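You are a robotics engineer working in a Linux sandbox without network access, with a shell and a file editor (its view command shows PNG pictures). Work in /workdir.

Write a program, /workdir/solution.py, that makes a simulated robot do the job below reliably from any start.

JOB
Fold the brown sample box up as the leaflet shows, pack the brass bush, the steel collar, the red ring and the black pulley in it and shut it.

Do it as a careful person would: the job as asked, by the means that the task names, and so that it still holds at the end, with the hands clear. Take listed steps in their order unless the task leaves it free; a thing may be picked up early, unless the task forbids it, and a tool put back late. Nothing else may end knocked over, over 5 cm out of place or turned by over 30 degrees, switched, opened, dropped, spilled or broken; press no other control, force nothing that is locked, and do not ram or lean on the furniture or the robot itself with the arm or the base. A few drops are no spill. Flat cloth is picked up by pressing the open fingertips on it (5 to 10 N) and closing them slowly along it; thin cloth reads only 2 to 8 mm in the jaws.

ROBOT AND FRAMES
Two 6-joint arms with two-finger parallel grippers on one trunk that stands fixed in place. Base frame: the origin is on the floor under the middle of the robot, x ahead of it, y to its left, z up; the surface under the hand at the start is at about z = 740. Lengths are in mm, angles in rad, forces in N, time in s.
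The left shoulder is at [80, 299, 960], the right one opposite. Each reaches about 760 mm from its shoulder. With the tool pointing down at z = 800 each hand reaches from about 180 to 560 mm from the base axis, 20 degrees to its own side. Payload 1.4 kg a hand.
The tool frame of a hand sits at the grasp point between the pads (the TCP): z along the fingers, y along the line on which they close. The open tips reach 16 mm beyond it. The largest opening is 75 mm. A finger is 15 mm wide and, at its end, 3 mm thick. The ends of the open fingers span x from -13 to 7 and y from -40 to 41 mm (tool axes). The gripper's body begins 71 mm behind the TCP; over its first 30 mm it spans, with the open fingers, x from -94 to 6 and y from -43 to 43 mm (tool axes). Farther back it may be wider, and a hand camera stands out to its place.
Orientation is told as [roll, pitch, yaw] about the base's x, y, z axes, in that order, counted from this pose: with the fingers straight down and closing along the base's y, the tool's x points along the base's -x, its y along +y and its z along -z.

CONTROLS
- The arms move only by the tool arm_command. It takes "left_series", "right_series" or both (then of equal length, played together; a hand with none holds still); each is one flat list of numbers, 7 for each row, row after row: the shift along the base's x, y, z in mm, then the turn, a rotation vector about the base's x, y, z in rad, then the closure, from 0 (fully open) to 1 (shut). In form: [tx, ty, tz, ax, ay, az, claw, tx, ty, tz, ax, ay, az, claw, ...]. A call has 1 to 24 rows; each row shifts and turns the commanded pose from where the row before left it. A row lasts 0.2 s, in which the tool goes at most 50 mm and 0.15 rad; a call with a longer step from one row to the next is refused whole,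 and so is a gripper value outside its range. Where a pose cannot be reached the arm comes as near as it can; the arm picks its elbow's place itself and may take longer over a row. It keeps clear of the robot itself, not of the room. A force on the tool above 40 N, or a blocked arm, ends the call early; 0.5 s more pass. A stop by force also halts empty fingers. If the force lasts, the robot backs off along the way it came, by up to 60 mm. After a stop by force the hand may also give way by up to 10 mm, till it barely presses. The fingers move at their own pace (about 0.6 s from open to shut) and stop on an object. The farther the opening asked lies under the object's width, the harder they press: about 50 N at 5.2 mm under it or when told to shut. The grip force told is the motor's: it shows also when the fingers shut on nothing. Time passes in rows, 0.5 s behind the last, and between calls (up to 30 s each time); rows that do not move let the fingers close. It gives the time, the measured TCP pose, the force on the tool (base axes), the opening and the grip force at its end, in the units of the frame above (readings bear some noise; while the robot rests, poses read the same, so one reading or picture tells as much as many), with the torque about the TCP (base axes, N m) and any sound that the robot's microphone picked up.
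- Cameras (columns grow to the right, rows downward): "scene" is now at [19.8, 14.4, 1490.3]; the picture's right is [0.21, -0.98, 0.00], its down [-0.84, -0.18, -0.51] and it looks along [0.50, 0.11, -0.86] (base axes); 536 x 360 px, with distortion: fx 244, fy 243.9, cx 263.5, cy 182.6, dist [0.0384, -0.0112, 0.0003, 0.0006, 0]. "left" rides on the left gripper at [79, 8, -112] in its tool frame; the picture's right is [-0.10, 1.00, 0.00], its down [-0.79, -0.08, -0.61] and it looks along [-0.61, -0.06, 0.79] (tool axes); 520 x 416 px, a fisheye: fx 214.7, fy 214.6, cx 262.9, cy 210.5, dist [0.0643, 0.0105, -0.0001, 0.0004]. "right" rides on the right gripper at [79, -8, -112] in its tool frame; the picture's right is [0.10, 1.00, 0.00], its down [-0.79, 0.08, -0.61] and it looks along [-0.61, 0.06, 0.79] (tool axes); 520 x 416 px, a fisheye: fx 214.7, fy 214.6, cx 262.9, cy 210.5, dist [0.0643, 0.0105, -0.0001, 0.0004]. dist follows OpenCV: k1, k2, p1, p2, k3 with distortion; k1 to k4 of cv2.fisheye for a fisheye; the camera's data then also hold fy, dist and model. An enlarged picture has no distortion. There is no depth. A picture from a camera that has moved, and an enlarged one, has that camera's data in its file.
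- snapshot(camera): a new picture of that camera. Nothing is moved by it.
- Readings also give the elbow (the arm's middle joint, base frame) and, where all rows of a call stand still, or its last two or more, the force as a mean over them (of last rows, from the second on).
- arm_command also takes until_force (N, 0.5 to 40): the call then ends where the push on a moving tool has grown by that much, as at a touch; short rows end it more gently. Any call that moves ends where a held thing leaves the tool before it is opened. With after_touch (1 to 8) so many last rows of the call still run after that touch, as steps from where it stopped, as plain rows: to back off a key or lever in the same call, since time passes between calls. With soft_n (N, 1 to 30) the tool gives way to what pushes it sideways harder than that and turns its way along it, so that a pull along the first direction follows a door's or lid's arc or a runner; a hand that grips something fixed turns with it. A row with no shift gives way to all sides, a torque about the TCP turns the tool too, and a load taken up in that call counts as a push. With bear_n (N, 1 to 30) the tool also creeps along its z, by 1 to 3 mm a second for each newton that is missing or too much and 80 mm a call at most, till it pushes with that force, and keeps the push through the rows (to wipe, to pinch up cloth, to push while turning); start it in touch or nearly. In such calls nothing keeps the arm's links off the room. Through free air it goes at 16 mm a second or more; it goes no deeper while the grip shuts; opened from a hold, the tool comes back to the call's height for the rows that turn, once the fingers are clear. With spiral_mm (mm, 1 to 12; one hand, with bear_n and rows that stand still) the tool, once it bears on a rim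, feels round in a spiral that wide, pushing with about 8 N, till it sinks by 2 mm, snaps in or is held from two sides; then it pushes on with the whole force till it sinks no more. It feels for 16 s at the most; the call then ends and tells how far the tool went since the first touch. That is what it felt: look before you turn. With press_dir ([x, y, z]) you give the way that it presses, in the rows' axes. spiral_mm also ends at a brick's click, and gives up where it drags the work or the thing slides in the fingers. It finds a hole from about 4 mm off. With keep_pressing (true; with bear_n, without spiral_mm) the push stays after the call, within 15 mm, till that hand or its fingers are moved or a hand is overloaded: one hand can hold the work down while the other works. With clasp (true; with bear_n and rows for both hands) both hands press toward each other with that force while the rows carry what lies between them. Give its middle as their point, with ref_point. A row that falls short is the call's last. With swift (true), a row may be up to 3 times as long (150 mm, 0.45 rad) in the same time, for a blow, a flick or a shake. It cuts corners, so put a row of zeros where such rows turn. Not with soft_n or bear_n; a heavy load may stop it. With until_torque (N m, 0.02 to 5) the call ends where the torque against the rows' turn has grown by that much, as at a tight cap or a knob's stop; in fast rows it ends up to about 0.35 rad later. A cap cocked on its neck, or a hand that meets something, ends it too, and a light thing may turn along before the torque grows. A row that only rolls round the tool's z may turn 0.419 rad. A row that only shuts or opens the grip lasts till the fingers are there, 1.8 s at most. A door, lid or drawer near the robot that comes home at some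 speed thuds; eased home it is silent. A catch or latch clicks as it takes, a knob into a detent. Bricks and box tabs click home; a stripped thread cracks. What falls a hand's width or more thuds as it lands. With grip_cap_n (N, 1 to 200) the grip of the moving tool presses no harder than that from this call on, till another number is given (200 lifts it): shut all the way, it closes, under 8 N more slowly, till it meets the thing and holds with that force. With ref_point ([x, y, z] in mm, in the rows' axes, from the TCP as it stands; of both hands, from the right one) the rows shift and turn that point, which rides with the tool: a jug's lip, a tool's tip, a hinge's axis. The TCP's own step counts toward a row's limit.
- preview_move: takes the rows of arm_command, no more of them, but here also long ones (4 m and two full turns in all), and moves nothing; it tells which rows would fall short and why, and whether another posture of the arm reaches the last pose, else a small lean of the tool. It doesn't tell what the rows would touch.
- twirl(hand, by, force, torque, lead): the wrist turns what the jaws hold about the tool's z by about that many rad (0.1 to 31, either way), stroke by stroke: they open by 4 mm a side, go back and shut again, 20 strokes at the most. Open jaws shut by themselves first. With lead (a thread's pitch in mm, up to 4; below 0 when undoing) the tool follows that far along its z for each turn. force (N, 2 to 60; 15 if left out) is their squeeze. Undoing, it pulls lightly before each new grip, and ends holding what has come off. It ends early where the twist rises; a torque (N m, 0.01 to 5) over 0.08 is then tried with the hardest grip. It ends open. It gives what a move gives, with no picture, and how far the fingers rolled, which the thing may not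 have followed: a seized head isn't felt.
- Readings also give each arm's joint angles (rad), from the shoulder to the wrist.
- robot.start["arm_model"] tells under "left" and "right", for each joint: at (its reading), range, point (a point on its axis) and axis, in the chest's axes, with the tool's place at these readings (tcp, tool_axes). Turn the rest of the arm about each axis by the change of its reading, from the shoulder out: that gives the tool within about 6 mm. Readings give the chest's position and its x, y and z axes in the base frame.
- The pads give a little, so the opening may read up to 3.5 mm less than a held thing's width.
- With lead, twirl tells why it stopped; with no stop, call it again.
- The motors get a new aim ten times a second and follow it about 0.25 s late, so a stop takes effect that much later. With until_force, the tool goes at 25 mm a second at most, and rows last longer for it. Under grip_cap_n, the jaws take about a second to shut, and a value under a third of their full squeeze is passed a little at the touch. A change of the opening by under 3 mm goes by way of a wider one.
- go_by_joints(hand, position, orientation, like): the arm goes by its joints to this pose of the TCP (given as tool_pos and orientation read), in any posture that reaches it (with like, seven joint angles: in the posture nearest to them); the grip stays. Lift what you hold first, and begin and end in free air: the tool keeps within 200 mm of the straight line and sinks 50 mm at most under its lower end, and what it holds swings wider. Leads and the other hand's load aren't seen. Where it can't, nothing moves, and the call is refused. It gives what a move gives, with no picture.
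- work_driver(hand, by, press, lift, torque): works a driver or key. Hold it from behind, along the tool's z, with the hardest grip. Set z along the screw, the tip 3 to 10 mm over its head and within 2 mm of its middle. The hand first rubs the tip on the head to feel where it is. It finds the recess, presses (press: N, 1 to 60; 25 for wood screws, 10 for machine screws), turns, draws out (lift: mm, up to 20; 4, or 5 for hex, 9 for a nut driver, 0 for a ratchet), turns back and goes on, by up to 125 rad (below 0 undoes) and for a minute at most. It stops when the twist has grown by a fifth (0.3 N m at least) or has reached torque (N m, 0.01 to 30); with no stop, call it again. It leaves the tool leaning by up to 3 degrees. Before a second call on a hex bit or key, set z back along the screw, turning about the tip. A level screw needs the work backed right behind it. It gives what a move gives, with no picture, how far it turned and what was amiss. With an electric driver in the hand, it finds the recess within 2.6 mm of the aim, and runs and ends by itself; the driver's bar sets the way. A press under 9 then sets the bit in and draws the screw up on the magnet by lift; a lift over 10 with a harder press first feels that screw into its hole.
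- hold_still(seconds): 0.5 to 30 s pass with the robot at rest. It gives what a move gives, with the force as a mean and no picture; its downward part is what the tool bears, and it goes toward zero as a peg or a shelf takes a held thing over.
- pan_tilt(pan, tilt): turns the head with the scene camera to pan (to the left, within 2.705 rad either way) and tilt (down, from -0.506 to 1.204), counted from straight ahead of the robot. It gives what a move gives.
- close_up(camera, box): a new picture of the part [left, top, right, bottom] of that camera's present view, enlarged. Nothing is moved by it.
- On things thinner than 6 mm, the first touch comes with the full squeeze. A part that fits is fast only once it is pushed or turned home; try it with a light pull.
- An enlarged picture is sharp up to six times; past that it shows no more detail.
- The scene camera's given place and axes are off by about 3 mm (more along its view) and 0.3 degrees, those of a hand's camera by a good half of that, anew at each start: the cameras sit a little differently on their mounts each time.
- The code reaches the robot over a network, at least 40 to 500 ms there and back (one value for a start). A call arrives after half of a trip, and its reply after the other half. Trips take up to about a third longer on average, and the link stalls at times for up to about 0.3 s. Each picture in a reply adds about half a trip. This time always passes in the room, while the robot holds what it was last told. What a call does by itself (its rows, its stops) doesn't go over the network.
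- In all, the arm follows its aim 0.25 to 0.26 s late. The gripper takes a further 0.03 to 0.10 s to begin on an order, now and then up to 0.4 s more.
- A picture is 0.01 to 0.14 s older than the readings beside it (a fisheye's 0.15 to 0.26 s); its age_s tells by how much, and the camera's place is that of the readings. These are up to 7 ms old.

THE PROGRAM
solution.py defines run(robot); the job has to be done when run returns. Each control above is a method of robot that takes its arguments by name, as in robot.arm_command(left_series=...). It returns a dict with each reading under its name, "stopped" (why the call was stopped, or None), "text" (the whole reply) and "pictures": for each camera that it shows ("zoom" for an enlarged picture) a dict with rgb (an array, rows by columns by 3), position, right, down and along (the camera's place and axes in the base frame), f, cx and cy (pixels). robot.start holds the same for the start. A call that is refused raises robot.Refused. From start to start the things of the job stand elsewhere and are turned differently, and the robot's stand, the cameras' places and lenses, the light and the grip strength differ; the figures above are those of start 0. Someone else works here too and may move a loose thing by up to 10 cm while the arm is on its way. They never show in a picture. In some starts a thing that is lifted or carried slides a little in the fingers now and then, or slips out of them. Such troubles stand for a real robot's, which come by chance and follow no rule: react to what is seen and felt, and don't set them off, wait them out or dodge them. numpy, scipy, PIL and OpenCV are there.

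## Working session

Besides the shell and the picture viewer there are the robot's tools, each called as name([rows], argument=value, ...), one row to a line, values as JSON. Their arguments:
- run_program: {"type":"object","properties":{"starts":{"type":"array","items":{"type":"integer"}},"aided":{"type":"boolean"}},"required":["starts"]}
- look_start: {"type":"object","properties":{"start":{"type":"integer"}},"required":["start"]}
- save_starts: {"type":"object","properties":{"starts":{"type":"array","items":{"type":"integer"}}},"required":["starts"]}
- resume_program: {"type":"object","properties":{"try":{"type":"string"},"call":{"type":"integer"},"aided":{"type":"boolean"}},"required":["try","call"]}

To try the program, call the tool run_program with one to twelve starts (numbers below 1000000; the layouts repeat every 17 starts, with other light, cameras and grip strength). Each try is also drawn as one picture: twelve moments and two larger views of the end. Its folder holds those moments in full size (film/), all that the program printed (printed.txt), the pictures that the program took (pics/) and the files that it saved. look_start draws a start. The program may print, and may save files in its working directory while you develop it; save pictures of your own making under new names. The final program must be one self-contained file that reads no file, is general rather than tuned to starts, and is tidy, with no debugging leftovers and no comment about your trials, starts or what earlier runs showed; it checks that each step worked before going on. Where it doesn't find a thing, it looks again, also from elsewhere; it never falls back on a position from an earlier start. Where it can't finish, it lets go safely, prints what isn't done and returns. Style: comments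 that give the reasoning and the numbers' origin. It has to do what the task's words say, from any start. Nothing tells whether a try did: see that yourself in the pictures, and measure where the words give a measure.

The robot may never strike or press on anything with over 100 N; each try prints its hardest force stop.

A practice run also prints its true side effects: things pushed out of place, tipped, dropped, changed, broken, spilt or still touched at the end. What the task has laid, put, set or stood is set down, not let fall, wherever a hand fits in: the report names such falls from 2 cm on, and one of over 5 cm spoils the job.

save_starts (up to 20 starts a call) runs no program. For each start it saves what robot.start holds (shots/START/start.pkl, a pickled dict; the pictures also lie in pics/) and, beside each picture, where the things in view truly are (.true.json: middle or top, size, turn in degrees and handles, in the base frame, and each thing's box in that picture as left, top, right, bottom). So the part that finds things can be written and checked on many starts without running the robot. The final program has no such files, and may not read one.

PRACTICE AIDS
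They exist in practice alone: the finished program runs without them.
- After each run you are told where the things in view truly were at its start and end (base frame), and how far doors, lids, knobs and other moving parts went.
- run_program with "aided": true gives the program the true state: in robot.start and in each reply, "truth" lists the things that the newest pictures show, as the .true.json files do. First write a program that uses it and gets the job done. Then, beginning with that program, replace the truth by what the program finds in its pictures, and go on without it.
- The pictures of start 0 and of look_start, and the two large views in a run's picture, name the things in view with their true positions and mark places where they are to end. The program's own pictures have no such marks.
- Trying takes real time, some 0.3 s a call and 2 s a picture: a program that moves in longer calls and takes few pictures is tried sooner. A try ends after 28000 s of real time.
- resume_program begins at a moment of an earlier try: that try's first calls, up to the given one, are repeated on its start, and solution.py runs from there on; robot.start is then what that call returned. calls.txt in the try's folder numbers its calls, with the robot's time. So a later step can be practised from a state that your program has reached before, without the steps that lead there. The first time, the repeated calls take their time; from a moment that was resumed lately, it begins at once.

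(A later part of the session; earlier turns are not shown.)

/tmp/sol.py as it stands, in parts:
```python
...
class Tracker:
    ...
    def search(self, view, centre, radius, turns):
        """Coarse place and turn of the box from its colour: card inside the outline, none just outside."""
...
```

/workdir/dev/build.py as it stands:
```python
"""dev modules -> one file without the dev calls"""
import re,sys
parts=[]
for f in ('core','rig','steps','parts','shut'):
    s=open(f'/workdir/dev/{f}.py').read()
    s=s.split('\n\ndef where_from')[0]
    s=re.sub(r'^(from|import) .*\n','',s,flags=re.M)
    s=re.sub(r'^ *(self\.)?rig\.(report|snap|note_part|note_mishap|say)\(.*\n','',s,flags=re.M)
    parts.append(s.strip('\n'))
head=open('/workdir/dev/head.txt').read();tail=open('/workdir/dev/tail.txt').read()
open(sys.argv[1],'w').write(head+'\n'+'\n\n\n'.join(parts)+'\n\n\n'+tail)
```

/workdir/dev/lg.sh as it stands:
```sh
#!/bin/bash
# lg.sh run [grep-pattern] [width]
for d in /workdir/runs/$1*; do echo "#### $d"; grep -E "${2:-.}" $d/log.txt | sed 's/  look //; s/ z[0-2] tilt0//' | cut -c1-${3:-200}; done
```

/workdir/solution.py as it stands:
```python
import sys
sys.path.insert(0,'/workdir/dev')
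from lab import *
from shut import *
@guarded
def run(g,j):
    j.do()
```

```bash
cd /workdir; dev/lg.sh 097 'TROUBLE|\?\?|lost|force of|stopped' 170 | sed 's#/workdir/runs/##' | head -90; echo; for d in runs/097*; do echo -n "$d: "; grep ' part ' $d/log.txt | tail -4 | awk '{printf "%s%s ", $4, $(NF-1)}'; echo; done
```

```text
#### 097_start230
  ?? 32 a finger may have come down on the black pulley
  ?? 58 a finger may have come down on the black pulley
   > 184 stopped in row 6 (left hand): the held thing left the tool; the commanded pose is now the measured one
   > 185 stopped in row 2 (left hand): the held thing left the tool; the commanded pose is now the measured one
   > 319 stopped in row 2 (left hand): the held thing left the tool; the commanded pose is now the measured one
   > 489 stopped in row 6 (right hand): the held thing left the tool; the commanded pose is now the measured one
   > 535 stopped in row 6 (right hand): the held thing left the tool; the commanded pose is now the measured one
#### 097_start233
   > 77 stopped in row 4 (left hand): the force on the tool passed its limit at 40 N (the readings are from after the stop); the commanded pose is now the measured one
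   > 153 stopped in row 6 (left hand): the held thing left the tool; the commanded pose is now the measured one
   > 154 stopped in row 2 (left hand): the held thing left the tool; the commanded pose is now the measured one
   > 373 stopped in row 6 (left hand): the held thing left the tool; the commanded pose is now the measured one
   > 376 stopped in row 8 (left hand): the held thing left the tool; the commanded pose is now the measured one
   > 433 stopped in row 6 (right hand): the held thing left the tool; the commanded pose is now the measured one
   > 434 stopped in row 2 (right hand): the held thing left the tool; the commanded pose is now the measured one
   > 527 stopped in row 6 (right hand): the held thing left the tool; the commanded pose is now the measured one
#### 097_start234
   > 114 stopped in row 6 (left hand): the held thing left the tool; the commanded pose is now the measured one
   > 162 stopped in row 6 (left hand): the held thing left the tool; the commanded pose is now the measured one
   > 396 stopped in row 6 (right hand): the held thing left the tool; the commanded pose is now the measured one
   > 445 stopped in row 6 (right hand): the held thing left the tool; the commanded pose is now the measured one
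#### 097_start235
   > 120 stopped in row 6 (left hand): the held thing left the tool; the commanded pose is now the measured one
   > 293 stopped in row 8 (left hand): the held thing left the tool; the commanded pose is now the measured one
   > 295 stopped in row 2 (left hand): the held thing left the tool; the commanded pose is now the measured one
   > 353 stopped in row 6 (right hand): the held thing left the tool; the commanded pose is now the measured one
#### 097_start236
   > 132 stopped in row 6 (left hand): the held thing left the tool; the commanded pose is now the measured one
   > 178 stopped in row 6 (left hand): the held thing left the tool; the commanded pose is now the measured one
   > 179 stopped in row 2 (left hand): the held thing left the tool; the commanded pose is now the measured one
   > 180 stopped in row 2 (left hand): the held thing left the tool; the commanded pose is now the measured one
   > 337 stopped in row 7 (left hand): the held thing left the tool; the commanded pose is now the measured one
   > 338 stopped in row 2 (left hand): the held thing left the tool; the commanded pose is now the measured one
   > 455 stopped in row 6 (right hand): the held thing left the tool; the commanded pose is now the measured one
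   > 501 stopped in row 6 (right hand): the held thing left the tool; the commanded pose is now the measured one
#### 097_start237
   > 99 stopped in row 6 (left hand): the held thing left the tool; the commanded pose is now the measured one
   > 146 stopped in row 6 (left hand): the held thing left the tool; the commanded pose is now the measured one
   > 147 stopped in row 2 (left hand): the held thing left the tool; the commanded pose is now the measured one
   > 203 stopped in row 3 (right hand): the force on the tool passed its limit at 40 N (the readings are from after the stop); the commanded pose is now the measured one
  !! 204 TROUBLE Trouble('stopped in row 3 (right hand): the force on the tool passed its limit at 40 N (the readings are from after the stop); the commanded pose is now 
   > 406 stopped in row 6 (right hand): the held thing left the tool; the commanded pose is now the measured one
   > 453 stopped in row 6 (right hand): the held thing left the tool; the commanded pose is now the measured one
   > 454 stopped in row 2 (right hand): the held thing left the tool; the commanded pose is now the measured one
#### 097_start238
   > 358 stopped in row 6 (right hand): the held thing left the tool; the commanded pose is now the measured one
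   > 463 stopped in row 6 (right hand): the held thing left the tool; the commanded pose is now the measured one
#### 097_start239
   > 110 stopped in row 6 (left hand): the held thing left the tool; the commanded pose is now the measured one
   > 111 stopped in row 2 (left hand): the held thing left the tool; the commanded pose is now the measured one
   > 283 stopped in row 8 (left hand): the held thing left the tool; the commanded pose is now the measured one
   > 414 stopped in row 6 (right hand): the held thing left the tool; the commanded pose is now the measured one
   > 460 stopped in row 6 (right hand): the held thing left the tool; the commanded pose is now the measured one
   > 461 stopped in row 2 (right hand): the held thing left the tool; the commanded pose is now the measured one
   > 462 stopped in row 2 (right hand): the held thing left the tool; the commanded pose is now the measured one
#### 097_start240
   > 119 stopped in row 6 (left hand): the held thing left the tool; the commanded pose is now the measured one
   > 120 stopped in row 2 (left hand): the held thing left the tool; the commanded pose is now the measured one
   > 195 stopped in row 6 (left hand): the held thing left the tool; the commanded pose is now the measured one
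   > 372 stopped in row 6 (right hand): the held thing left the tool; the commanded pose is now the measured one
   > 373 stopped in row 2 (right hand): the held thing left the tool; the commanded pose is now the measured one
   > 467 stopped in row 6 (right hand): the held thing left the tool; the commanded pose is now the measured one
#### 097_start241
   > 117 stopped in row 6 (left hand): the held thing left the tool; the commanded pose is now the measured one
   > 163 stopped in row 6 (left hand): the held thing left the tool; the commanded pose is now the measured one
   > 295 stopped in row 9 (left hand): the held thing left the tool; the commanded pose is now the measured one
   > 297 stopped in row 2 (left hand): the held thing left the tool; the commanded pose is now the measured one
   > 298 stopped in row 2 (left hand): the held thing left the tool; the commanded pose is now the measured one
   > 355 stopped in row 6 (right hand): the held thing left the tool; the commanded pose is now the measured one
   > 402 stopped in row 6 (right hand): the held thing left the tool; the commanded pose is now the measured one
   > 449 stopped in row 6 (right hand): the held thing left the tool; the commanded pose is now the measured one
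#### 097_start242
   > 113 stopped in row 6 (left hand): the held thing left the tool; the commanded pose is now the measured one
   > 114 stopped in row 2 (left hand): the held thing left the tool; the commanded pose is now the measured one
   > 290 stopped in row 8 (left hand): the held thing left the tool; the commanded pose is now the measured one
   > 292 stopped in row 4 (left hand): the held thing left the tool; the commanded pose is now the measured one
   > 351 stopped in row 6 (right hand): the held thing left the tool; the commanded pose is now the measured one
   > 399 stopped in row 6 (right hand): the held thing left the tool; the commanded pose is now the measured one
#### 097_start243
   > 299 stopped in row 8 (right hand): the held thing left the tool; the commanded pose is now the measured one
   > 416 stopped in row 6 (left hand): the held thing left the tool; the commanded pose is now the measured one
   > 525 stopped in row 13 (right hand): the held thing left the tool; the commanded pose is now the measured one
   > 606 stopped in row 7 (left hand): the held thing left the tool; the commanded pose is now the measured one

runs/097_start230: bush(13.0, collar(11.0, ring(12.0, pulley(12.0, 
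runs/097_start233: bush(13.0, collar(11.0, ring(12.0, pulley(12.0, 
runs/097_start234: bush(13.0, collar(11.0, ring(12.0, pulley(12.0, 
runs/097_start235: bush(13.0, collar(11.0, ring(12.0, pulley(12.0, 
runs/097_start236: bush(13.0, collar(11.0, ring(12.0, pulley(12.0, 
runs/097_start237: bush(13.0, collar(11.0, ring(12.0, pulley(12.0, 
runs/097_start238: bush(13.0, collar(11.0, ring(12.0, pulley(12.0, 
runs/097_start239: bush(13.0, collar(11.0, ring(12.0, pulley(12.0, 
runs/097_start240: bush(13.0, collar(11.0, ring(12.0, pulley(12.0, 
runs/097_start241: bush(13.0, collar(11.0, ring(12.0, pulley(12.0, 
runs/097_start242: bush(13.0, collar(11.0, ring(12.0, pulley(12.0, 
runs/097_start243: bush(13.0, collar(11.0, ring(12.0, pulley(12.0, 
```

```bash
cd /workdir; grep -E "ground|part black|gripped|\?\?|set " runs/097_start230/log.txt | head -30 | cut -c1-150; echo; grep -n "" runs/097_start237/log.txt | grep -B8 -A10 "TROUBLE" | cut -c1-220;  grep "TROUBLE" runs/097_start237/log.txt | cut -c150-400; echo; for d in runs/097*; do echo -n "${d: -3}: "; grep -o 'ground [-0-9.]*' $d/log.txt | awk '{printf "%s ", $2}'; echo -n " | set "; grep -o ' set [-0-9.]*' $d/log.txt | awk '{printf "%s ", $2}'; echo; done
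```

```text
    5 part black pulley scene [574.2 349.6   0. ] err [-0.8  0.6] true z (9.0, 0)
    6 part black pulley left [570.1 347.7   0. ] err [-4.9 -1.3] true z (9.0, 0)
    12 ground -3.9 red ring w70.0 g0 F [-1.   0.6  0.3] M [-0.4  0.2  0.2] 
    17 gripped red ring w44.5 g59 F [ 0.2 -0.7  1.7] M [0.4 0.1 0. ] 
    21 set -0.3 red ring w44.5 g58 F [-2.3  0.8  4. ] M [-0.1 -0.8 -0.2] 
    27 part black pulley left [660.9 322.2   0. ] err [12.9 -0.8] true z (9.0, 0)
    29 part black pulley left [671.5 326.    0. ] err [23.5  3. ] true z (9.0, 0)
    32 ground 14.1 black pulley w72.0 g0 F [-6.2 -0.7  9.8] M [ 1.1  0.1 -0.1] 
  ?? 32 a finger may have come down on the black pulley
    35 part black pulley scene [648.9 318.9   0. ] err [ 0.9 -4.1] true z (9.0, 0)
    40 ground -2.4 steel collar w63.8 g0 F [-2.6 -0.1  6.1] M [-1.6  0.2 -1.2] 
    45 gripped steel collar w38.9 g58 F [-1.8  0.6  2.5] M [-0.7  0.3  0.3] 
    49 set 0.0 steel collar w38.9 g58 F [-2.3  0.2  6. ] M [-0.8  0.5 -0.3] 
    55 part black pulley left [674.3 328.7  -0. ] err [26.3  5.7] true z (9.0, 0)
    58 ground 14.8 black pulley w72.0 g0 F [-3.3 -0.3  9.6] M [1.5 0.5 0.6] 
  ?? 58 a finger may have come down on the black pulley
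    61 part black pulley scene [648.8 318.9   0. ] err [ 0.8 -4.1] true z (9.0, 0)
    63 part black pulley left [674.8 328.5  -0. ] err [26.8  5.5] true z (9.0, 0)
    66 ground 14.3 black pulley w72.0 g0 F [-8.6 -0.8 10.4] M [-0.6 -0.3  0.5] 
    66 part black pulley left [639.9 326.3  -0. ] err [-8.1  3.3] true z (9.0, 0)
    71 gripped black pulley w45.1 g58 F [-0.3  0.3  1.5] M [ 0.3  0.2 -0.4] 
    75 set -2.3 black pulley w45.1 g58 F [-1.  -0.3  5.7] M [0.3 1.2 0.2] 
    79 part black pulley left [382.3 421.8  -0. ] err [ 0.3 -1.2] true z (9.0, 0)
    589 part black pulley left [390.2 420.8   0. ] err [ 8.2 -2.2] true z (9.0, 0)
    592 ground 3.1 black pulley w72.0 g0 F [-0.7 -1.2  6.8] M [1.4 1.  0.7] 
    592 part black pulley left [383.5 418.6   0. ] err [ 1.5 -4.4] true z (9.0, 0)
    597 gripped black pulley w46.5 g58 F [-0.2 -0.7  0.9] M [ 0.1 -0.4  0.2] 
    604 set 6.5 black pulley w46.5 g58 F [-0.2 -0.5  8.2] M [-1.5  0.8 -0.4] 
    608 part black pulley left [352.7  33.2   3. ] err [ 5.7 -3.8] true z (12.0, 0)
    614 ground 5.2 brass bush w65.5 g0 F [ 0.8 -0.1  3.7] M [1.3 0.8 0. ] 

84:    182 held back ear+ w1.9 g52 F [ 0.8 -1.   0.4] M [0.9 0.2 0.1] s+=90.5 be+=134.9
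85:  look left 1.00 #186 t315 box 392,126,178 (true 388,127,179 z2 tilt0) s+=79(79) be+=79(76) s-=79(79) be-=78(77)
86:  look left 1.00 #188 t320 box 392,127,178 (true 388,127,179 z2 tilt0) s+=79(79) be+=78(76) s-=79(79) be-=78(77)
87:    192 pinched front ear- w2.2 g52 F [ 2.1 -0.9  0.2] M [-0.7  0.5  0. ] s-=90.1 fe-=9.8
88:    194 held front ear- w2.2 g52 F [ 0.9 -0.5  0.1] M [-0.5 -0.1 -0.6] s-=90.4 fe-=137.2
89:  look left 1.00 #198 t338 box 394,128,178 (true 391,128,178 z2 tilt0) s+=79(79) be+=78(76) s-=80(79) fe-=77(78) be-=78(77)
90:  look left 0.98 #200 t343 box 395,127,178 (true 391,128,178 z2 tilt0) s+=79(78) be+=79(76) s-=80(79) fe-=77(78) be-=78(77)
91:   > 203 stopped in row 3 (right hand): the force on the tool passed its limit at 40 N (the readings are from after the stop); the commanded pose is now the measured one
92:  !! 204 TROUBLE Trouble('stopped in row 3 (right hand): the force on the tool passed its limit at 40 N (the readings are from after the stop); the commanded pose is now the mea @ ears:214 fold_ear:402 move:154
93:  look scene 0.99 #215 t366 box 393,122,178 (true 388,123,178 z2 tilt0) s+=79(79) be+=78(76) s-=80(79) fe-=77(78) be-=78(77)
94:  look left 0.99 #215 t366 box 392,122,178 (true 388,123,178 z2 tilt0) s+=78(79) be+=78(76) s-=80(79) fe-=77(78) be-=78(77)
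95:  look right 0.98 #215 t366 box 392,121,178 (true 388,123,178 z2 tilt0) s+=79(79) be+=78(76) s-=80(79) fe-=77(78) be-=77(77)
96:  !! 215 == ears
97:  look left 1.00 #217 t370 box 392,121,178 (true 388,123,178 z2 tilt0) s+=79(79) be+=78(76) s-=80(79) fe-=76(78) be-=77(77)
98:  look right 1.00 #218 t370 box 391,121,178 (true 388,123,178 z2 tilt0) s+=79(79) be+=77(76) s-=80(79) fe-=76(78) be-=77(77)
99:  look left 1.00 #222 t377 box 389,133,180 (true 387,133,180 z2 tilt0) s+=79(79) be+=77(76) s-=80(79) fe-=76(77) be-=77(77)
100:  look scene 0.99 #225 t382 box 390,131,180 (true 387,133,180 z2 tilt0) s+=79(79) be+=77(76) s-=80(79) fe-=76(77) be-=77(77)
101:  look right 1.00 #227 t386 box 389,131,180 (true 387,133,180 z2 tilt0) s+=79(79) be+=76(76) s-=80(79) fe-=76(77) be-=77(77)
102:  look left 0.98 #232 t395 box 390,131,180 (true 387,133,180 z2 tilt0) s+=80(78) be+=76(76) s-=80(79) fe-=77(77) be-=76(77)
ommanded pose is now the mea @ ears:214 fold_ear:402 move:154

230: -3.9 14.1 -2.4 14.8 14.3 3.1 5.2 -0.9 -1.7  | set -0.3 0.0 -2.3 6.5 5.6 2.3 0.6 
233: 1.0 -1.9 -0.1 -5.1 -2.2 2.0 1.7 1.9 1.3  | set -0.3 -0.5 1.4 2.7 3.6 2.9 7.0 6.1 
234: 1.7 -2.8 4.8 0.8 0.6 -0.7 -0.6  | set 1.4 1.8 0.6 3.2 2.1 3.9 2.2 
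235: -1.8 3.5 -1.8 0.0 -1.3 -0.4 -0.1  | set 0.8 0.9 4.1 1.6 -0.0 4.1 4.1 
236: -5.3 6.6 -1.8 2.5 -1.7 -1.6 -1.4 -2.0  | set 1.5 1.9 -0.4 0.2 2.7 2.6 2.0 2.0 
237: 1.6 -0.3 -0.1 0.0 0.9 1.0  | set -0.6 0.4 2.7 1.0 3.8 4.1 
238: 2.5 1.0 -0.4 -0.5 1.3 1.7  | set 4.0 0.3 -1.3 -3.6 3.7 4.1 
239: -0.4 0.5 3.8 -0.5 -0.5 1.3 1.1  | set 0.9 -0.6 0.8 1.5 -0.0 3.7 5.3 
240: 0.4 1.0 -0.6 1.0 -0.2 1.5 1.0  | set -0.9 -0.3 0.4 1.4 1.8 8.1 5.9 
241: 0.4 -0.5 -0.7 -0.0 0.4 1.2 0.7  | set -0.3 0.9 0.6 2.1 4.3 4.7 4.5 
242: 1.2 -0.0 8.3 1.5 1.6 2.0 2.2  | set -0.0 5.5 -0.0 2.9 3.0 4.4 2.5 
243: -2.5 2.0 -0.0 -1.8 0.0 -0.4 -0.0 -1.7 -1.3 -1.2  | set 1.1 0.3 -1.0 -0.0 3.5 2.9 2.8 3.1 
```

```bash
cd /workdir; grep -l "slipped out\|not where it was put" runs/*/log.txt | head; echo ---; grep -h "??" runs/09[0-7]*/log.txt | sed 's/ *?? [0-9]* //' | sed 's/\[.*//' | sort | uniq -c | sort -rn | head -20; echo ---; grep -h "TROUBLE" runs/09[0-7]*/log.txt | sed 's/.*TROUBLE //' | sed "s/(the readings.*@/@/" | cut -c1-170 | sort | uniq -c | sort -rn | head -30; echo; grep -h "heard" runs/09[0-7]*/log.txt | sed 's/.*heard/heard/' | cut -c1-60 | sort | uniq -c
```

```text
runs/080_start29/log.txt
runs/083_start107/log.txt
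runs/085_start112/log.txt
---
      9 a finger has come down on the black pulley run:84 run:13 clear_bench:272 pick:207
      2 a finger may have come down on the black pulley
      1 the parts cannot be cleared out of the way <module>:74 run:84 run:13 clear_bench:276
      1 the brass bush is out of reach
---
      3 the wing+ is not flat between the fingers @ wings:225 stand_up:195 overfold:271 take_hold:258
      3 not found: brass bush @ fill:236 pack:294 survey:78
      2 the wing- is not flat between the fingers @ wings:225 stand_up:195 overfold:271 take_hold:258
      2 the side- is not flat between the fingers @ sides:200 stand_up:195 overfold:263 take_hold:250
      2 stopped in row 1 (right hand): the force on the tool passed its limit at 40 N @ sides:200 stand_up:195 roll:195 grip:167 move:144
      2 stopped in row 1 (left hand): the force on the tool passed its limit at 40 N @ sides:200 stand_up:195 roll:195 grip:167 move:144
      1 the wing- is not flat between the fingers @ wings:225 stand_up:195 overfold:263 take_hold:250
      1 the wing- does not stay up @ wings:225 stand_up:196
      1 the wing+ is not flat between the fingers @ wings:225 stand_up:195 overfold:263 take_hold:250
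      1 the side- is not flat between the fingers @ sides:200 stand_up:195 overfold:271 take_hold:258
      1 the side+ is not flat between the fingers @ sides:200 stand_up:195 overfold:271 take_hold:258
      1 the left hand does not reach [349. 157. 757.] @ sides:200 stand_up:195 overfold:275 at:272 aim:95
      1 the flap is not flat between the fingers @ wings:225 stand_up:195 overfold:263 take_hold:250
      1 stopped in row 11 (right hand): the force on the tool passed its limit at 40 N @ sides:200 stand_up:195 roll:171 travel:192 move:144
      1 Trouble('stopped in row 5 (left hand): the force on the tool passed its limit at 40 N @ sides:205 stand_up:199 bring:189 drag:159 move:153
      1 Trouble('stopped in row 3 (right hand): the force on the tool passed its limit at 40 N @ ears:214 fold_ear:402 move:154
      1 Trouble('stopped in row 1 (left hand): the force on the tool passed its limit at 40 N @ sides:205 stand_up:200 roll:271 grip:176 move:153

     40 heard: click, click
      1 heard: thud | stopped in row 10 (right hand): the held thing
      1 heard: thud | stopped in row 11 (right hand): the held thing
      1 heard: thud | stopped in row 9 (left hand): the held thing l
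```

```bash
cd /workdir; python3 - <<'EOF'
import re,glob
# width at grip vs at set, to see slides
n=0
for f in sorted(glob.glob('runs/09[0-7]*/log.txt')+glob.glob('runs/089*/log.txt')):
    last=None
    for l in open(f):
        m=re.search(r'gripped (\w+ \w+) w([\d.]+)',l)
        if m: last=(m.group(1),float(m.group(2)))
        m=re.search(r' set ([-\d.]+) (\w+ \w+) w([\d.]+)',l)
        if m and last:
            n+=1
            if abs(float(m.group(3))-last[1])>0.6 or abs(float(m.group(1)))>8: print(f[5:17],last,m.groups())
print(n)
EOF
grep -h "" runs/097_start237/printed.txt | head; ls runs/097_start237 | head -8; tail -3 runs/097_start237/calls.txt | cut -c1-200
```

```text
094_start220 ('black pulley', 46.4) ('11.9', 'black pulley', '46.0')
097_start240 ('red ring', 44.5) ('8.1', 'red ring', '44.2')
145
The box is folded, packed and shut.
calls.txt
film
film.png
log.txt
ov001.png
ov002.png
ov003.png
ov005.png
640 1115.1 s arm_command
641 1115.6 s snapshot
642 1119.9 s arm_command
```

```bash
cd /workdir; for f in runs/080_start29 runs/083_start107 runs/085_start112; do echo "## $f"; grep -B5 -A1 "slipped out\|not where it was put" $f/log.txt | cut -c1-170 | head -16; done; grep -l thud runs/*/log.txt; for f in $(grep -l thud runs/09*/log.txt); do echo "## $f"; grep -B3 -A4 thud $f/log.txt | cut -c1-190; done
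```

```text
## runs/080_start29
    614 ground 1.7 steel collar w63.5 g0 F [-0.5  0.7  7.7] M [-1.8  0.7 -0.4] 
    617 gripped steel collar w39.0 g51 F [ 0.   0.1 -0.1] M [-0.1  0.4  0. ] 
  look right 0.99 115 d0 #620 t1036 box 382,8,182 (true 388,4,182 z1 tilt0) fr=89(90) to=74(80) in=103(100) ba=28(26) li=2(-2) fl=82(79) s+=89(89) fe+=89(90) be+=85(81) w
    624 set 2.9 steel collar w39.0 g50 F [-1.   0.   5.6] M [ 0.7  1.  -0.1] 
  !! 628 steel collar 0.60
  !! 628 the steel collar is not where it was put
  look scene 0.99 232 d0 #631 t1053 box 382,8,182 (true 388,5,182 z1 tilt0) fr=88(90) to=74(80) in=103(100) ba=28(26) fl=84(79) s+=88(89) fe+=89(90) be+=85(81) w+=81(79) 
## runs/083_start107
    564 gripped steel collar w39.0 g51 F [-0.1  0.4 -0.2] M [-0.3  0.2  0.1] 
  look right 0.98 84 d0 #566 t1038 box 384,-8,2 (true 379,-1,1 z1 tilt0) fr=89(90) to=76(81) in=101(98) ba=32(25) fl=80(79) s+=91(89) fe+=90(90) be+=85(81) w+=83(80) s-=8
    570 set 2.1 steel collar w39.0 g51 F [-0.5  0.1  5.6] M [-0.8 -0.2 -0.3] 
  !! 574 steel collar right 0.50
    574 part steel collar right None err None true z (11.0, 0)
  !! 574 the steel collar is not where it was put
  look scene 0.98 209 d0 #577 t1055 box 384,-8,2 (true 379,-1,1 z1 tilt0) fr=88(90) to=76(81) in=101(98) ba=30(25) fl=80(79) s+=90(89) fe+=90(90) be+=84(81) w+=84(80) s-=
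## runs/085_start112
    10 ground -1.8 steel collar w63.9 g0 F [0.6 0.5 4.1] M [-1.5 -0.4 -0.5] 
    13 gripped steel collar w38.8 g59 F [-0.8 -0.2  0.3] M [-0.5 -0.1 -0.1] 
    17 set -4.5 steel collar w38.8 g59 F [0.5 1.4 1.6] M [-0.3 -0.8 -0.1] 
  !! 21 steel collar right 0.75
    21 part steel collar right None err None true z (8.0, 0)
  !! 21 the steel collar is not where it was put
  look scene 0.96 191 d0 #24 t37 box 320,170,160 (true 325,171,160 z1 tilt0) 
runs/083_start100/log.txt
runs/090_start124/log.txt
runs/091_start146/log.txt
runs/094_start217/log.txt
## runs/090_start124/log.txt
## runs/091_start146/log.txt
## runs/094_start217/log.txtgrep: runs/090_start124/log.txt/log.txt: Not a directory
grep: runs/091_start146/log.txt/log.txt: Not a directory
grep: runs/094_start217/log.txt/log.txt: Not a directory
```

```bash
cd /workdir; for f in runs/090_start124 runs/091_start146 runs/094_start217; do echo "## $f"; grep -B3 -A4 thud $f/log.txt | cut -c1-200; done; grep -B4 -A5 "set 11.9" runs/094_start220/log.txt | cut -c1-170
```

```text
## runs/090_start124
  !! 646 brass bush left 1.00
    646 part brass bush left [436. 388.  -0.] err [12. -8.] true z (10.0, 0)
    651 gripped [ 1.9 -0.1  2.5] brass bush w26.9 g51 F [-0.1 -0.2  0.4] M [ 0.3 -0.1 -0.2] 
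   > 652 heard: thud | stopped in row 9 (left hand): the held thing left the tool; the commanded pose is now the measured one
  !! 653 stopped in row 9 (left hand): the held thing left the tool; the commanded pose is now the measured one
  look scene 0.97 238 d0 #655 t1118 box 388,-9,1 (true 384,-2,1 z1 tilt0) fr=89(90) to=73(80) in=108(99) ba=27(26) fl=84(80) s+=90(89) fe+=90(90) be+=82(82) w+=83(78) s-=89(89) fe-=86(90) be-=84(82) w
  !! 655 brass bush scene 0.42
  look left 0.96 249 d0 #656 t1118 box 389,-9,1 (true 384,-2,1 z1 tilt0) fr=90(90) to=74(80) in=108(99) ba=25(26) fl=85(80) s+=91(89) fe+=90(90) be+=82(82) w+=82(78) s-=89(89) fe-=86(90) be-=84(82) w-
## runs/091_start146
  !! 645 red ring right 1.00
    645 part red ring right [ 452.2 -359.7    0. ] err [-13.8  -7.7] true z (9.0, 0)
    650 gripped [-0.9  0.4  0.9] red ring w44.8 g60 F [ 0.8 -0.3  1.8] M [0. 0. 0.] 
   > 651 heard: thud | stopped in row 11 (right hand): the held thing left the tool; the commanded pose is now the measured one
  !! 652 stopped in row 11 (right hand): the held thing left the tool; the commanded pose is now the measured one
  look scene 0.98 259 d0 #654 t1151 box 391,4,180 (true 397,7,181 z1 tilt0) fr=88(90) to=73(80) in=102(99) ba=26(25) fl=78(78) s+=89(89) fe+=90(90) be+=83(81) w+=81(78) s-=89(89) fe-=90(90) be-=83(81)
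  !! 654 red ring scene 0.55
  look left 0.95 139 d0 #655 t1151 box 391,4,180 (true 397,7,181 z1 tilt0) fr=88(90) to=72(80) in=102(99) ba=24(25) fl=79(78) s+=88(89) fe+=90(90) be+=83(81) w+=81(78) s-=90(89) fe-=90(90) be-=83(81) 
## runs/094_start217
  !! 585 red ring right 1.00
    585 part red ring right [ 451.8 -389.4   -0. ] err [-1.2 -1.4] true z (9.0, 0)
    590 gripped red ring w44.4 g53 F [ 0.4 -0.4  1.6] M [-0.2  0.3 -0.2] 
   > 591 heard: thud | stopped in row 10 (right hand): the held thing left the tool; the commanded pose is now the measured one
  look scene 0.99 #594 t961 box 395,8,179 (true 391,6,179 z1 tilt0) fr=90(90) to=77(80) in=103(99) ba=23(25) fl=78(79) s+=89(89) fe+=85(90) be+=81(81) w+=81(78) s-=90(89) fe-=85(90) be-=80(81) w-=82(7
  !! 594 red ring scene 0.15
  look left 1.00 #595 t961 box 395,8,179 (true 391,6,179 z1 tilt0) fr=90(90) to=78(80) in=109(99) ba=23(25) fl=78(79) s+=89(89) fe+=85(90) be+=81(81) w+=81(78) s-=90(89) fe-=85(90) be-=81(81) w-=80(79
  !! 595 red ring left 0.00
    16 ground 2.3 black pulley w72.0 g0 F [-0.7 -2.   9.7] M [-0.9 -0.1  0.7] 
  !! 16 black pulley left 1.00
    16 part black pulley left [233.6 271.2   0. ] err [1.6 0.2] true z (9.0, 0)
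    21 gripped black pulley w46.4 g52 F [ 0.4 -0.1  1. ] M [ 0.2 -0.1  0. ] 
    25 set 11.9 black pulley w46.0 g50 F [-0.5 -0.2  9.5] M [-0.2 -1.3 -0.4] 
  !! 29 black pulley left 1.00
    29 part black pulley left [376.  419.1  -0. ] err [ 1.  -0.9] true z (9.0, 0)
  !! 31 brass bush left 1.00
    31 part brass bush left [430.4 265.1   0. ] err [ 4.4 -1.9] true z (10.0, 0)
    34 ground 1.0 brass bush w66.0 g0 F [-0.3  0.4  6.8] M [-2.3  0.8 -0.2] 
```

```bash
cd /workdir; ls runs/094_start217 | grep -v '^ov\|^view' ; for f in runs/090_start124 runs/091_start146 runs/094_start217; do echo "## $f"; grep -A60 thud $f/log.txt | grep -E "part |thud|TROUBLE|gripped|set |END|\?\?" | cut -c1-130 | head -14; cat $f/printed.txt; done
```

```text
calls.txt
film
film.png
log.txt
pics
printed.txt
solution.py
state.pkl
## runs/090_start124
   > 652 heard: thud | stopped in row 9 (left hand): the held thing left the tool; the commanded pose is now the measured one
    656 part brass bush left [420.9 381.9  -0. ] err [  6.9 -11.1] true z (10.0, 0)
    658 part brass bush left [425.3 386.9  -0. ] err [11.3 -6.1] true z (10.0, 0)
    661 part brass bush left [426.1 387.   -0. ] err [12.1 -6. ] true z (10.0, 0)
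    666 gripped [ 1.5 -0.8  4.8] brass bush w26.9 g51 F [-1.  -0.6  0.5] M [ 0.3  0.1 -0.2] 
    673 set 2.3 brass bush w26.9 g51 F [1.1 1.3 6. ] M [-0.7  0.8 -0.3] 
    677 part brass bush left [424.8  31.7   3. ] err [ 9.8 -9.3] true z (13.0, 0)
    681 part brass bush right [420.5  32.9   3. ] err [ 5.5 -8.1] true z (13.0, 0)
    681 part steel collar right [419.2 -36.6   3. ] err [ 3.2 -8.6] true z (11.0, 180)
    681 part red ring right [355.4 -42.4   3. ] err [ 4.4 -7.4] true z (12.0, 0)
    681 part black pulley right [354.7  15.9   3. ] err [ 4.7 -8.1] true z (12.0, 0)
END #723 t1241 box 389,-9,2 (true 385,-1,3 z1 tilt0) fr=89(90) to=72(80) in=107(99) ba=91(90) li=85(92) fl=89(88) s+=90(89) fe+=94
## runs/091_start146
   > 651 heard: thud | stopped in row 11 (right hand): the held thing left the tool; the commanded pose is now the measured one
    656 part red ring right [ 461.9 -327.     0. ] err [-12.1  -6. ] true z (9.0, 0)
    658 part red ring right [ 458.2 -328.6    0. ] err [-15.8  -7.6] true z (9.0, 0)
    661 part red ring right [ 460.3 -328.6    0. ] err [-13.7  -7.6] true z (9.0, 0)
    666 gripped [0.7 1.8 0.6] red ring w44.4 g59 F [-0.9 -0.9  0. ] M [ 0.1 -0.4  0.3] 
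    673 set 0.9 red ring w44.4 g59 F [-1.2 -2.   5.1] M [ 0.6 -0.6  0.1] 
    677 part red ring right [419.9 -29.6   3. ] err [-8.1 -3.6] true z (12.0, 0)
    681 part brass bush left [422.2  37.1   3. ] err [-6.8 -3.9] true z (13.0, 0)
    681 part steel collar left [355.1 -29.4   3. ] err [-6.9 -2.4] true z (11.0, 0)
    681 part red ring left [420.8 -28.4   3. ] err [-7.2 -2.4] true z (12.0, 0)
    681 part black pulley left [355.5  33.2   3. ] err [-6.5 -2.8] true z (12.0, 0)
END #723 t1281 box 397,7,176 (true 405,9,176 z1 tilt0) fr=88(90) to=69(80) in=105(99) ba=91(90) li=87(92) fl=89(88) s+=91(90) fe+=
## runs/094_start217
   > 591 heard: thud | stopped in row 10 (right hand): the held thing left the tool; the commanded pose is now the measured one
    596 part red ring right [ 450.6 -384.9   -0. ] err [2.6 3.1] true z (9.0, 0)
    598 part red ring right [ 451.4 -388.9   -0. ] err [ 3.4 -0.9] true z (9.0, 0)
    601 part red ring right [ 447.8 -388.2   -0. ] err [-0.2 -0.2] true z (9.0, 0)
    606 gripped red ring w44.3 g53 F [-1.   0.1  0.6] M [ 0.2 -0.6  0.3] 
    613 set 3.3 red ring w44.3 g52 F [-1.6 -1.2  6.5] M [1.2 0.  0.5] 
    617 part red ring right [424.7 -22.9   3. ] err [3.7 0.1] true z (12.0, 0)
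    621 part brass bush left [425.5  39.6   3. ] err [4.5 1.6] true z (13.0, 0)
    621 part steel collar left [359.3 -21.    3. ] err [4.3 2. ] true z (11.0, 0)
    621 part red ring left [425.8 -19.8   3. ] err [4.8 3.2] true z (12.0, 0)
    621 part black pulley left [359.9  39.3   3. ] err [4.9 1.3] true z (12.0, 0)
END #663 t1081 box 394,11,177 (true 393,8,177 z1 tilt0) fr=89(90) to=74(79) in=113(100) ba=91(90) li=86(92) fl=89(88) s+=93(90) fe
The box is folded, packed and shut.
```

```bash
cd /workdir; python3 dev/build.py solution.py; python3 dev/lint.py solution.py; awk 'length>120' solution.py; diff dev/solution_095.py solution.py; cp solution.py dev/solution_098.py
```

```text
never used run
undefined set()
unused globals set()
1470a1471,1472
>         # The part over which the fingers last stopped higher than the bench should be.
>         self.doubted = None
1655,1656c1657,1662
<         if rig.where(hand, at)[0][2] > TABLE + 13:
<             raise Trouble(f'a finger has come down on the {name}')
---
>         # Fingers that stop nearly a part's height too soon may stand on it. If they stop there again after a new
>         # look, it is the hand's height that is off: 5 degrees at the wrist are 15 mm at the tips.
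>         if rig.where(hand, at)[0][2] > TABLE + 13 and self.doubted != name:
>             self.doubted = name
>             raise Trouble(f'a finger may have come down on the {name}')
>         self.doubted = None
```

run_program(starts=[244,245,246,247,248,249,250,251,252,253,254,255])

```text
start 244: the program ran to its end; ended at 201 s after 146 calls; force stops 0; side effects: none; picture: runs/098_start244/film.png
truly, at the start (base frame, mm): brown sample box middle [472.0, -99.0, 741.0], turned 176.0 degrees; brass bush middle [430.0, 256.0, 750.0], turned 109.0 degrees; brown sample box inside top [472.0, -101.0, 743.0], turned 176.0 degrees; steel collar middle [669.0, -344.0, 748.0], turned -65.0 degrees; red ring middle [498.0, -455.0, 749.0], turned 100.0 degrees; black pulley middle [582.0, 360.0, 749.0], turned 106.0 degrees; brown sample box right back ear middle [349.0, -190.0, 741.0], turned to 0.0 degrees (shut 90.0, open 0.0); brown sample box right side middle [356.0, -90.0, 741.0], turned to 0.0 degrees (shut 90.0, open 0.0); brown sample box right lid wing middle [351.0, -290.0, 741.0], turned to 0.0 degrees (shut 90.0, open 0.0); brown sample box back wall middle [464.0, -200.0, 741.0], turned to -0.0 degrees (shut 90.0, open 0.0); brown sample box right front ear middle [365.0, 12.0, 741.0], turned to -0.0 degrees (shut 90.0, open 0.0); brown sample box lid middle [457.0, -295.0, 741.0], turned to 0.0 degrees (shut 90.0, open 0.0); brown sample box front wall middle [480.0, 1.0, 741.0], turned to -0.0 degrees (shut 90.0, open 0.0); brown sample box wall top middle [482.0, 29.0, 741.0], turned to -0.0 degrees (shut 90.0, open 0.0); brown sample box lid flap middle [450.0, -385.0, 741.0], turned to 0.0 degrees (shut 90.0,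 open 0.0); brown sample box inner wall middle [484.0, 56.0, 741.0], turned to 0.0 degrees (shut 90.0, open 0.0)
truly, at the end (base frame, mm): brown sample box middle [422.0, 134.0, 741.0], turned 179.0 degrees; brass bush middle [376.0, 416.0, 750.0], turned 136.0 degrees; brown sample box inside top [422.0, 132.0, 743.0], turned 179.0 degrees; steel collar middle [471.0, -491.0, 748.0], turned -86.0 degrees; red ring middle [381.0, -473.0, 749.0], turned 91.0 degrees; black pulley middle [487.0, 420.0, 749.0], turned 116.0 degrees; brown sample box right front ear middle [308.0, 237.0, 745.0], turned to 0.1 degrees (shut 90.0, open 0.0); brown sample box inner wall middle [424.0, 289.0, 742.0], turned to -0.1 degrees (shut 90.0, open 0.0); brown sample box wall top middle [424.0, 262.0, 742.0], turned to -0.1 degrees (shut 90.0, open 0.0); brown sample box front wall middle [423.0, 234.0, 742.0], turned to 0.1 degrees (shut 90.0, open 0.0); brown sample box right side middle [307.0, 135.0, 745.0], turned to 7.3 degrees (shut 90.0, open 0.0); brown sample box lid flap middle [419.0, -154.0, 742.0], turned to 0.2 degrees (shut 90.0, open 0.0); brown sample box right lid wing middle [315.0, -65.0, 742.0], turned to 0.3 degrees (shut 90.0, open 0.0); brown sample box left front ear middle [539.0, 235.0, 742.0], turned to 0.1 degrees (shut 90.0, open 0.0); brown sample box right back ear middle [306.0, 35.0, 745.0], turned to 0.0 degrees (shut 90.0, open 0.0); brown sample box lid middle [420.0, -63.0, 742.0], turned to -0.0 degrees (shut 90.0, open 0.0)
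truly, parts that move: brown sample box right back ear turns from 90 (shut) to 0 (open) degrees: 0 at the start, 0 to 0 on the way, 0 at the end; brown sample box right side turns from 90 (shut) to 0 (open) degrees: 0 at the start, 0 to 23.5 on the way, 7.3 at the end; brown sample box right lid wing turns from 90 (shut) to 0 (open) degrees: 0 at the start, 0 to 0.3 on the way, 0.3 at the end; brown sample box back wall turns from 90 (shut) to 0 (open) degrees: -0 at the start, -0 to 0.1 on the way, 0 at the end; brown sample box right front ear turns from 90 (shut) to 0 (open) degrees: -0 at the start, -0 to 0.1 on the way, 0.1 at the end; brown sample box lid turns from 90 (shut) to 0 (open) degrees: 0 at the start, 0 to 0 on the way, -0 at the end; brown sample box front wall turns from 90 (shut) to 0 (open) degrees: -0 at the start, -0 to 0.1 on the way, 0.1 at the end; brown sample box wall top turns from 90 (shut) to 0 (open) degrees: -0 at the start, -0.1 to -0 on the way, -0.1 at the end
Stopped (the left hand does not reach the side+). Not done: raising the sides, turning the ears in, rolling the front wall in, raising the wings and the flap, raising the back wall, packing the parts, shutting the lid.

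start 245: the program ran to its end; ended at 1048 s after 632 calls; force stops 0; side effects: none; picture: runs/098_start245/film.png
truly, at the start (base frame, mm): brown sample box middle [399.0, -6.0, 741.0], turned 162.0 degrees; brass bush middle [635.0, 208.0, 750.0], turned -150.0 degrees; brown sample box inside top [399.0, -8.0, 743.0], turned 162.0 degrees; steel collar middle [315.0, -366.0, 748.0], turned -100.0 degrees; red ring middle [278.0, -453.0, 749.0], turned -47.0 degrees; black pulley middle [450.0, 275.0, 749.0], turned 121.0 degrees; brown sample box lid middle [339.0, -193.0, 741.0], turned to 0.0 degrees (shut 90.0, open 0.0); brown sample box back wall middle [368.0, -102.0, 741.0], turned to -0.0 degrees (shut 90.0, open 0.0); brown sample box left lid wing middle [439.0, -228.0, 741.0], turned to 0.0 degrees (shut 90.0, open 0.0); brown sample box lid flap middle [312.0, -280.0, 741.0], turned to 0.0 degrees (shut 90.0, open 0.0); brown sample box right lid wing middle [238.0, -164.0, 741.0], turned to 0.0 degrees (shut 90.0, open 0.0); brown sample box left back ear middle [479.0, -137.0, 741.0], turned to 0.0 degrees (shut 90.0, open 0.0); brown sample box right back ear middle [259.0, -66.0, 741.0], turned to 0.0 degrees (shut 90.0, open 0.0); brown sample box left side middle [509.0, -42.0, 741.0], turned to 0.0 degrees (shut 90.0, open 0.0); brown sample box right side middle [289.0, 29.0, 741.0], turned to 0.0 degrees (shut 90.0, open 0.0); brown sample box front wall middle [430.0, 90.0, 741.0], turned to -0.0 degrees (shut 90.0, open 0.0)
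truly, at the end (base frame, mm): brown sample box inside top [402.0, 11.0, 743.0], turned 176.0 degrees; brown sample box wall top middle [408.0, 86.0, 790.0], turned to 79.7 degrees (shut 90.0, open 0.0); brown sample box front wall middle [408.0, 89.0, 766.0], turned to 89.5 degrees (shut 90.0, open 0.0); brown sample box inner wall middle [408.0, 82.0, 767.0], turned to 99.3 degrees (shut 90.0, open 0.0); brown sample box back wall middle [397.0, -64.0, 766.0], turned to 90.5 degrees (shut 90.0, open 0.0); brown sample box right side middle [311.0, 19.0, 766.0], turned to 89.5 degrees (shut 90.0, open 0.0); brown sample box right lid wing middle [315.0, 17.0, 768.0], turned to 87.8 degrees (shut 90.0, open 0.0); brown sample box lid middle [402.0, 8.0, 786.0], turned to 92.1 degrees (shut 90.0, open 0.0); brown sample box left side middle [494.0, 6.0, 766.0], turned to 89.5 degrees (shut 90.0, open 0.0)
truly, parts that move: brown sample box lid turns from 90 (shut) to 0 (open) degrees: 0 at the start, -1.7 to 92.1 on the way, 92.1 at the end; brown sample box back wall turns from 90 (shut) to 0 (open) degrees: -0 at the start, -2.1 to 90.5 on the way, 90.5 at the end; brown sample box left lid wing turns from 90 (shut) to 0 (open) degrees: 0 at the start, 0 to 138.7 on the way, 87.8 at the end; brown sample box lid flap turns from 90 (shut) to 0 (open) degrees: 0 at the start, 0 to 139.3 on the way, 88.2 at the end; brown sample box right lid wing turns from 90 (shut) to 0 (open) degrees: 0 at the start, 0 to 138.7 on the way, 87.8 at the end; brown sample box left back ear turns from 90 (shut) to 0 (open) degrees: 0 at the start, -4.7 to 135.6 on the way, 90.9 at the end; brown sample box right back ear turns from 90 (shut) to 0 (open) degrees: 0 at the start,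 -6.4 to 135.2 on the way, 90.9 at the end; brown sample box left side turns from 90 (shut) to 0 (open) degrees: 0 at the start, 0 to 137.7 on the way, 89.5 at the end
The box is folded, packed and shut.

start 246: the program ran to its end; ended at 1311 s after 638 calls; force stops 0; side effects: none; picture: runs/098_start246/film.png
truly, at the start (base frame, mm): brown sample box middle [317.0, 218.0, 741.0], turned 179.0 degrees; brass bush middle [292.0, 491.0, 750.0], turned -33.0 degrees; brown sample box inside top [317.0, 217.0, 743.0], turned 179.0 degrees; steel collar middle [443.0, -172.0, 748.0], turned -105.0 degrees; red ring middle [325.0, -188.0, 749.0], turned -96.0 degrees; black pulley middle [549.0, 380.0, 749.0], turned -53.0 degrees; brown sample box lid middle [312.0, 22.0, 741.0], turned to 0.0 degrees (shut 90.0, open 0.0); brown sample box right lid wing middle [207.0, 22.0, 741.0], turned to 0.0 degrees (shut 90.0, open 0.0); brown sample box right front ear middle [204.0, 323.0, 741.0], turned to -0.0 degrees (shut 90.0, open 0.0); brown sample box front wall middle [319.0, 319.0, 741.0], turned to -0.0 degrees (shut 90.0, open 0.0); brown sample box wall top middle [320.0, 346.0, 741.0], turned to -0.0 degrees (shut 90.0, open 0.0); brown sample box lid flap middle [310.0, -69.0, 741.0], turned to 0.0 degrees (shut 90.0, open 0.0); brown sample box inner wall middle [320.0, 373.0, 741.0], turned to 0.0 degrees (shut 90.0, open 0.0); brown sample box right side middle [201.0, 221.0, 741.0], turned to 0.0 degrees (shut 90.0, open 0.0); brown sample box back wall middle [314.0, 118.0, 741.0], turned to -0.0 degrees (shut 90.0, open 0.0); brown sample box right back ear middle [199.0, 121.0, 741.0], turned to 0.0 degrees (shut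 90.0, open 0.0)
truly, at the end (base frame, mm): brown sample box inside top [388.0, -2.0, 743.0], turned 179.0 degrees; brown sample box wall top middle [390.0, 73.0, 790.0], turned to 79.1 degrees (shut 90.0, open 0.0); brown sample box front wall middle [390.0, 77.0, 766.0], turned to 89.5 degrees (shut 90.0, open 0.0); brown sample box inner wall middle [390.0, 70.0, 767.0], turned to 99.9 degrees (shut 90.0, open 0.0); brown sample box back wall middle [387.0, -77.0, 766.0], turned to 90.5 degrees (shut 90.0, open 0.0); brown sample box right side middle [297.0, 1.0, 766.0], turned to 89.5 degrees (shut 90.0, open 0.0); brown sample box right lid wing middle [301.0, -1.0, 768.0], turned to 87.8 degrees (shut 90.0, open 0.0); brown sample box lid middle [388.0, -5.0, 786.0], turned to 92.2 degrees (shut 90.0, open 0.0); brown sample box left side middle [480.0, -2.0, 766.0], turned to 89.5 degrees (shut 90.0, open 0.0); box leaflet middle [714.0, 170.0, 873.0], turned -90.0 degrees
truly, parts that move: brown sample box lid turns from 90 (shut) to 0 (open) degrees: 0 at the start, -1.7 to 92.2 on the way, 92.2 at the end; brown sample box right lid wing turns from 90 (shut) to 0 (open) degrees: 0 at the start, 0 to 139.7 on the way, 87.8 at the end; brown sample box right front ear turns from 90 (shut) to 0 (open) degrees: -0 at the start, -4.7 to 137.5 on the way, 89.6 at the end; brown sample box front wall turns from 90 (shut) to 0 (open) degrees: -0 at the start, -1.2 to 90.4 on the way, 89.5 at the end; brown sample box wall top turns from 90 (shut) to 0 (open) degrees: -0 at the start, -0 to 98.1 on the way, 79.1 at the end; brown sample box lid flap turns from 90 (shut) to 0 (open) degrees: 0 at the start, 0 to 140.1 on the way, 88.1 at the end; brown sample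 box inner wall turns from 90 (shut) to 0 (open) degrees: 0 at the start, 0 to 109 on the way, 99.9 at the end; brown sample box right side turns from 90 (shut) to 0 (open) degrees: 0 at the start, 0 to 137.9 on the way, 89.5 at the end
The box is folded, packed and shut.

start 247: the program ran to its end; ended at 1031 s after 631 calls; force stops 0; side effects: none; picture: runs/098_start247/film.png
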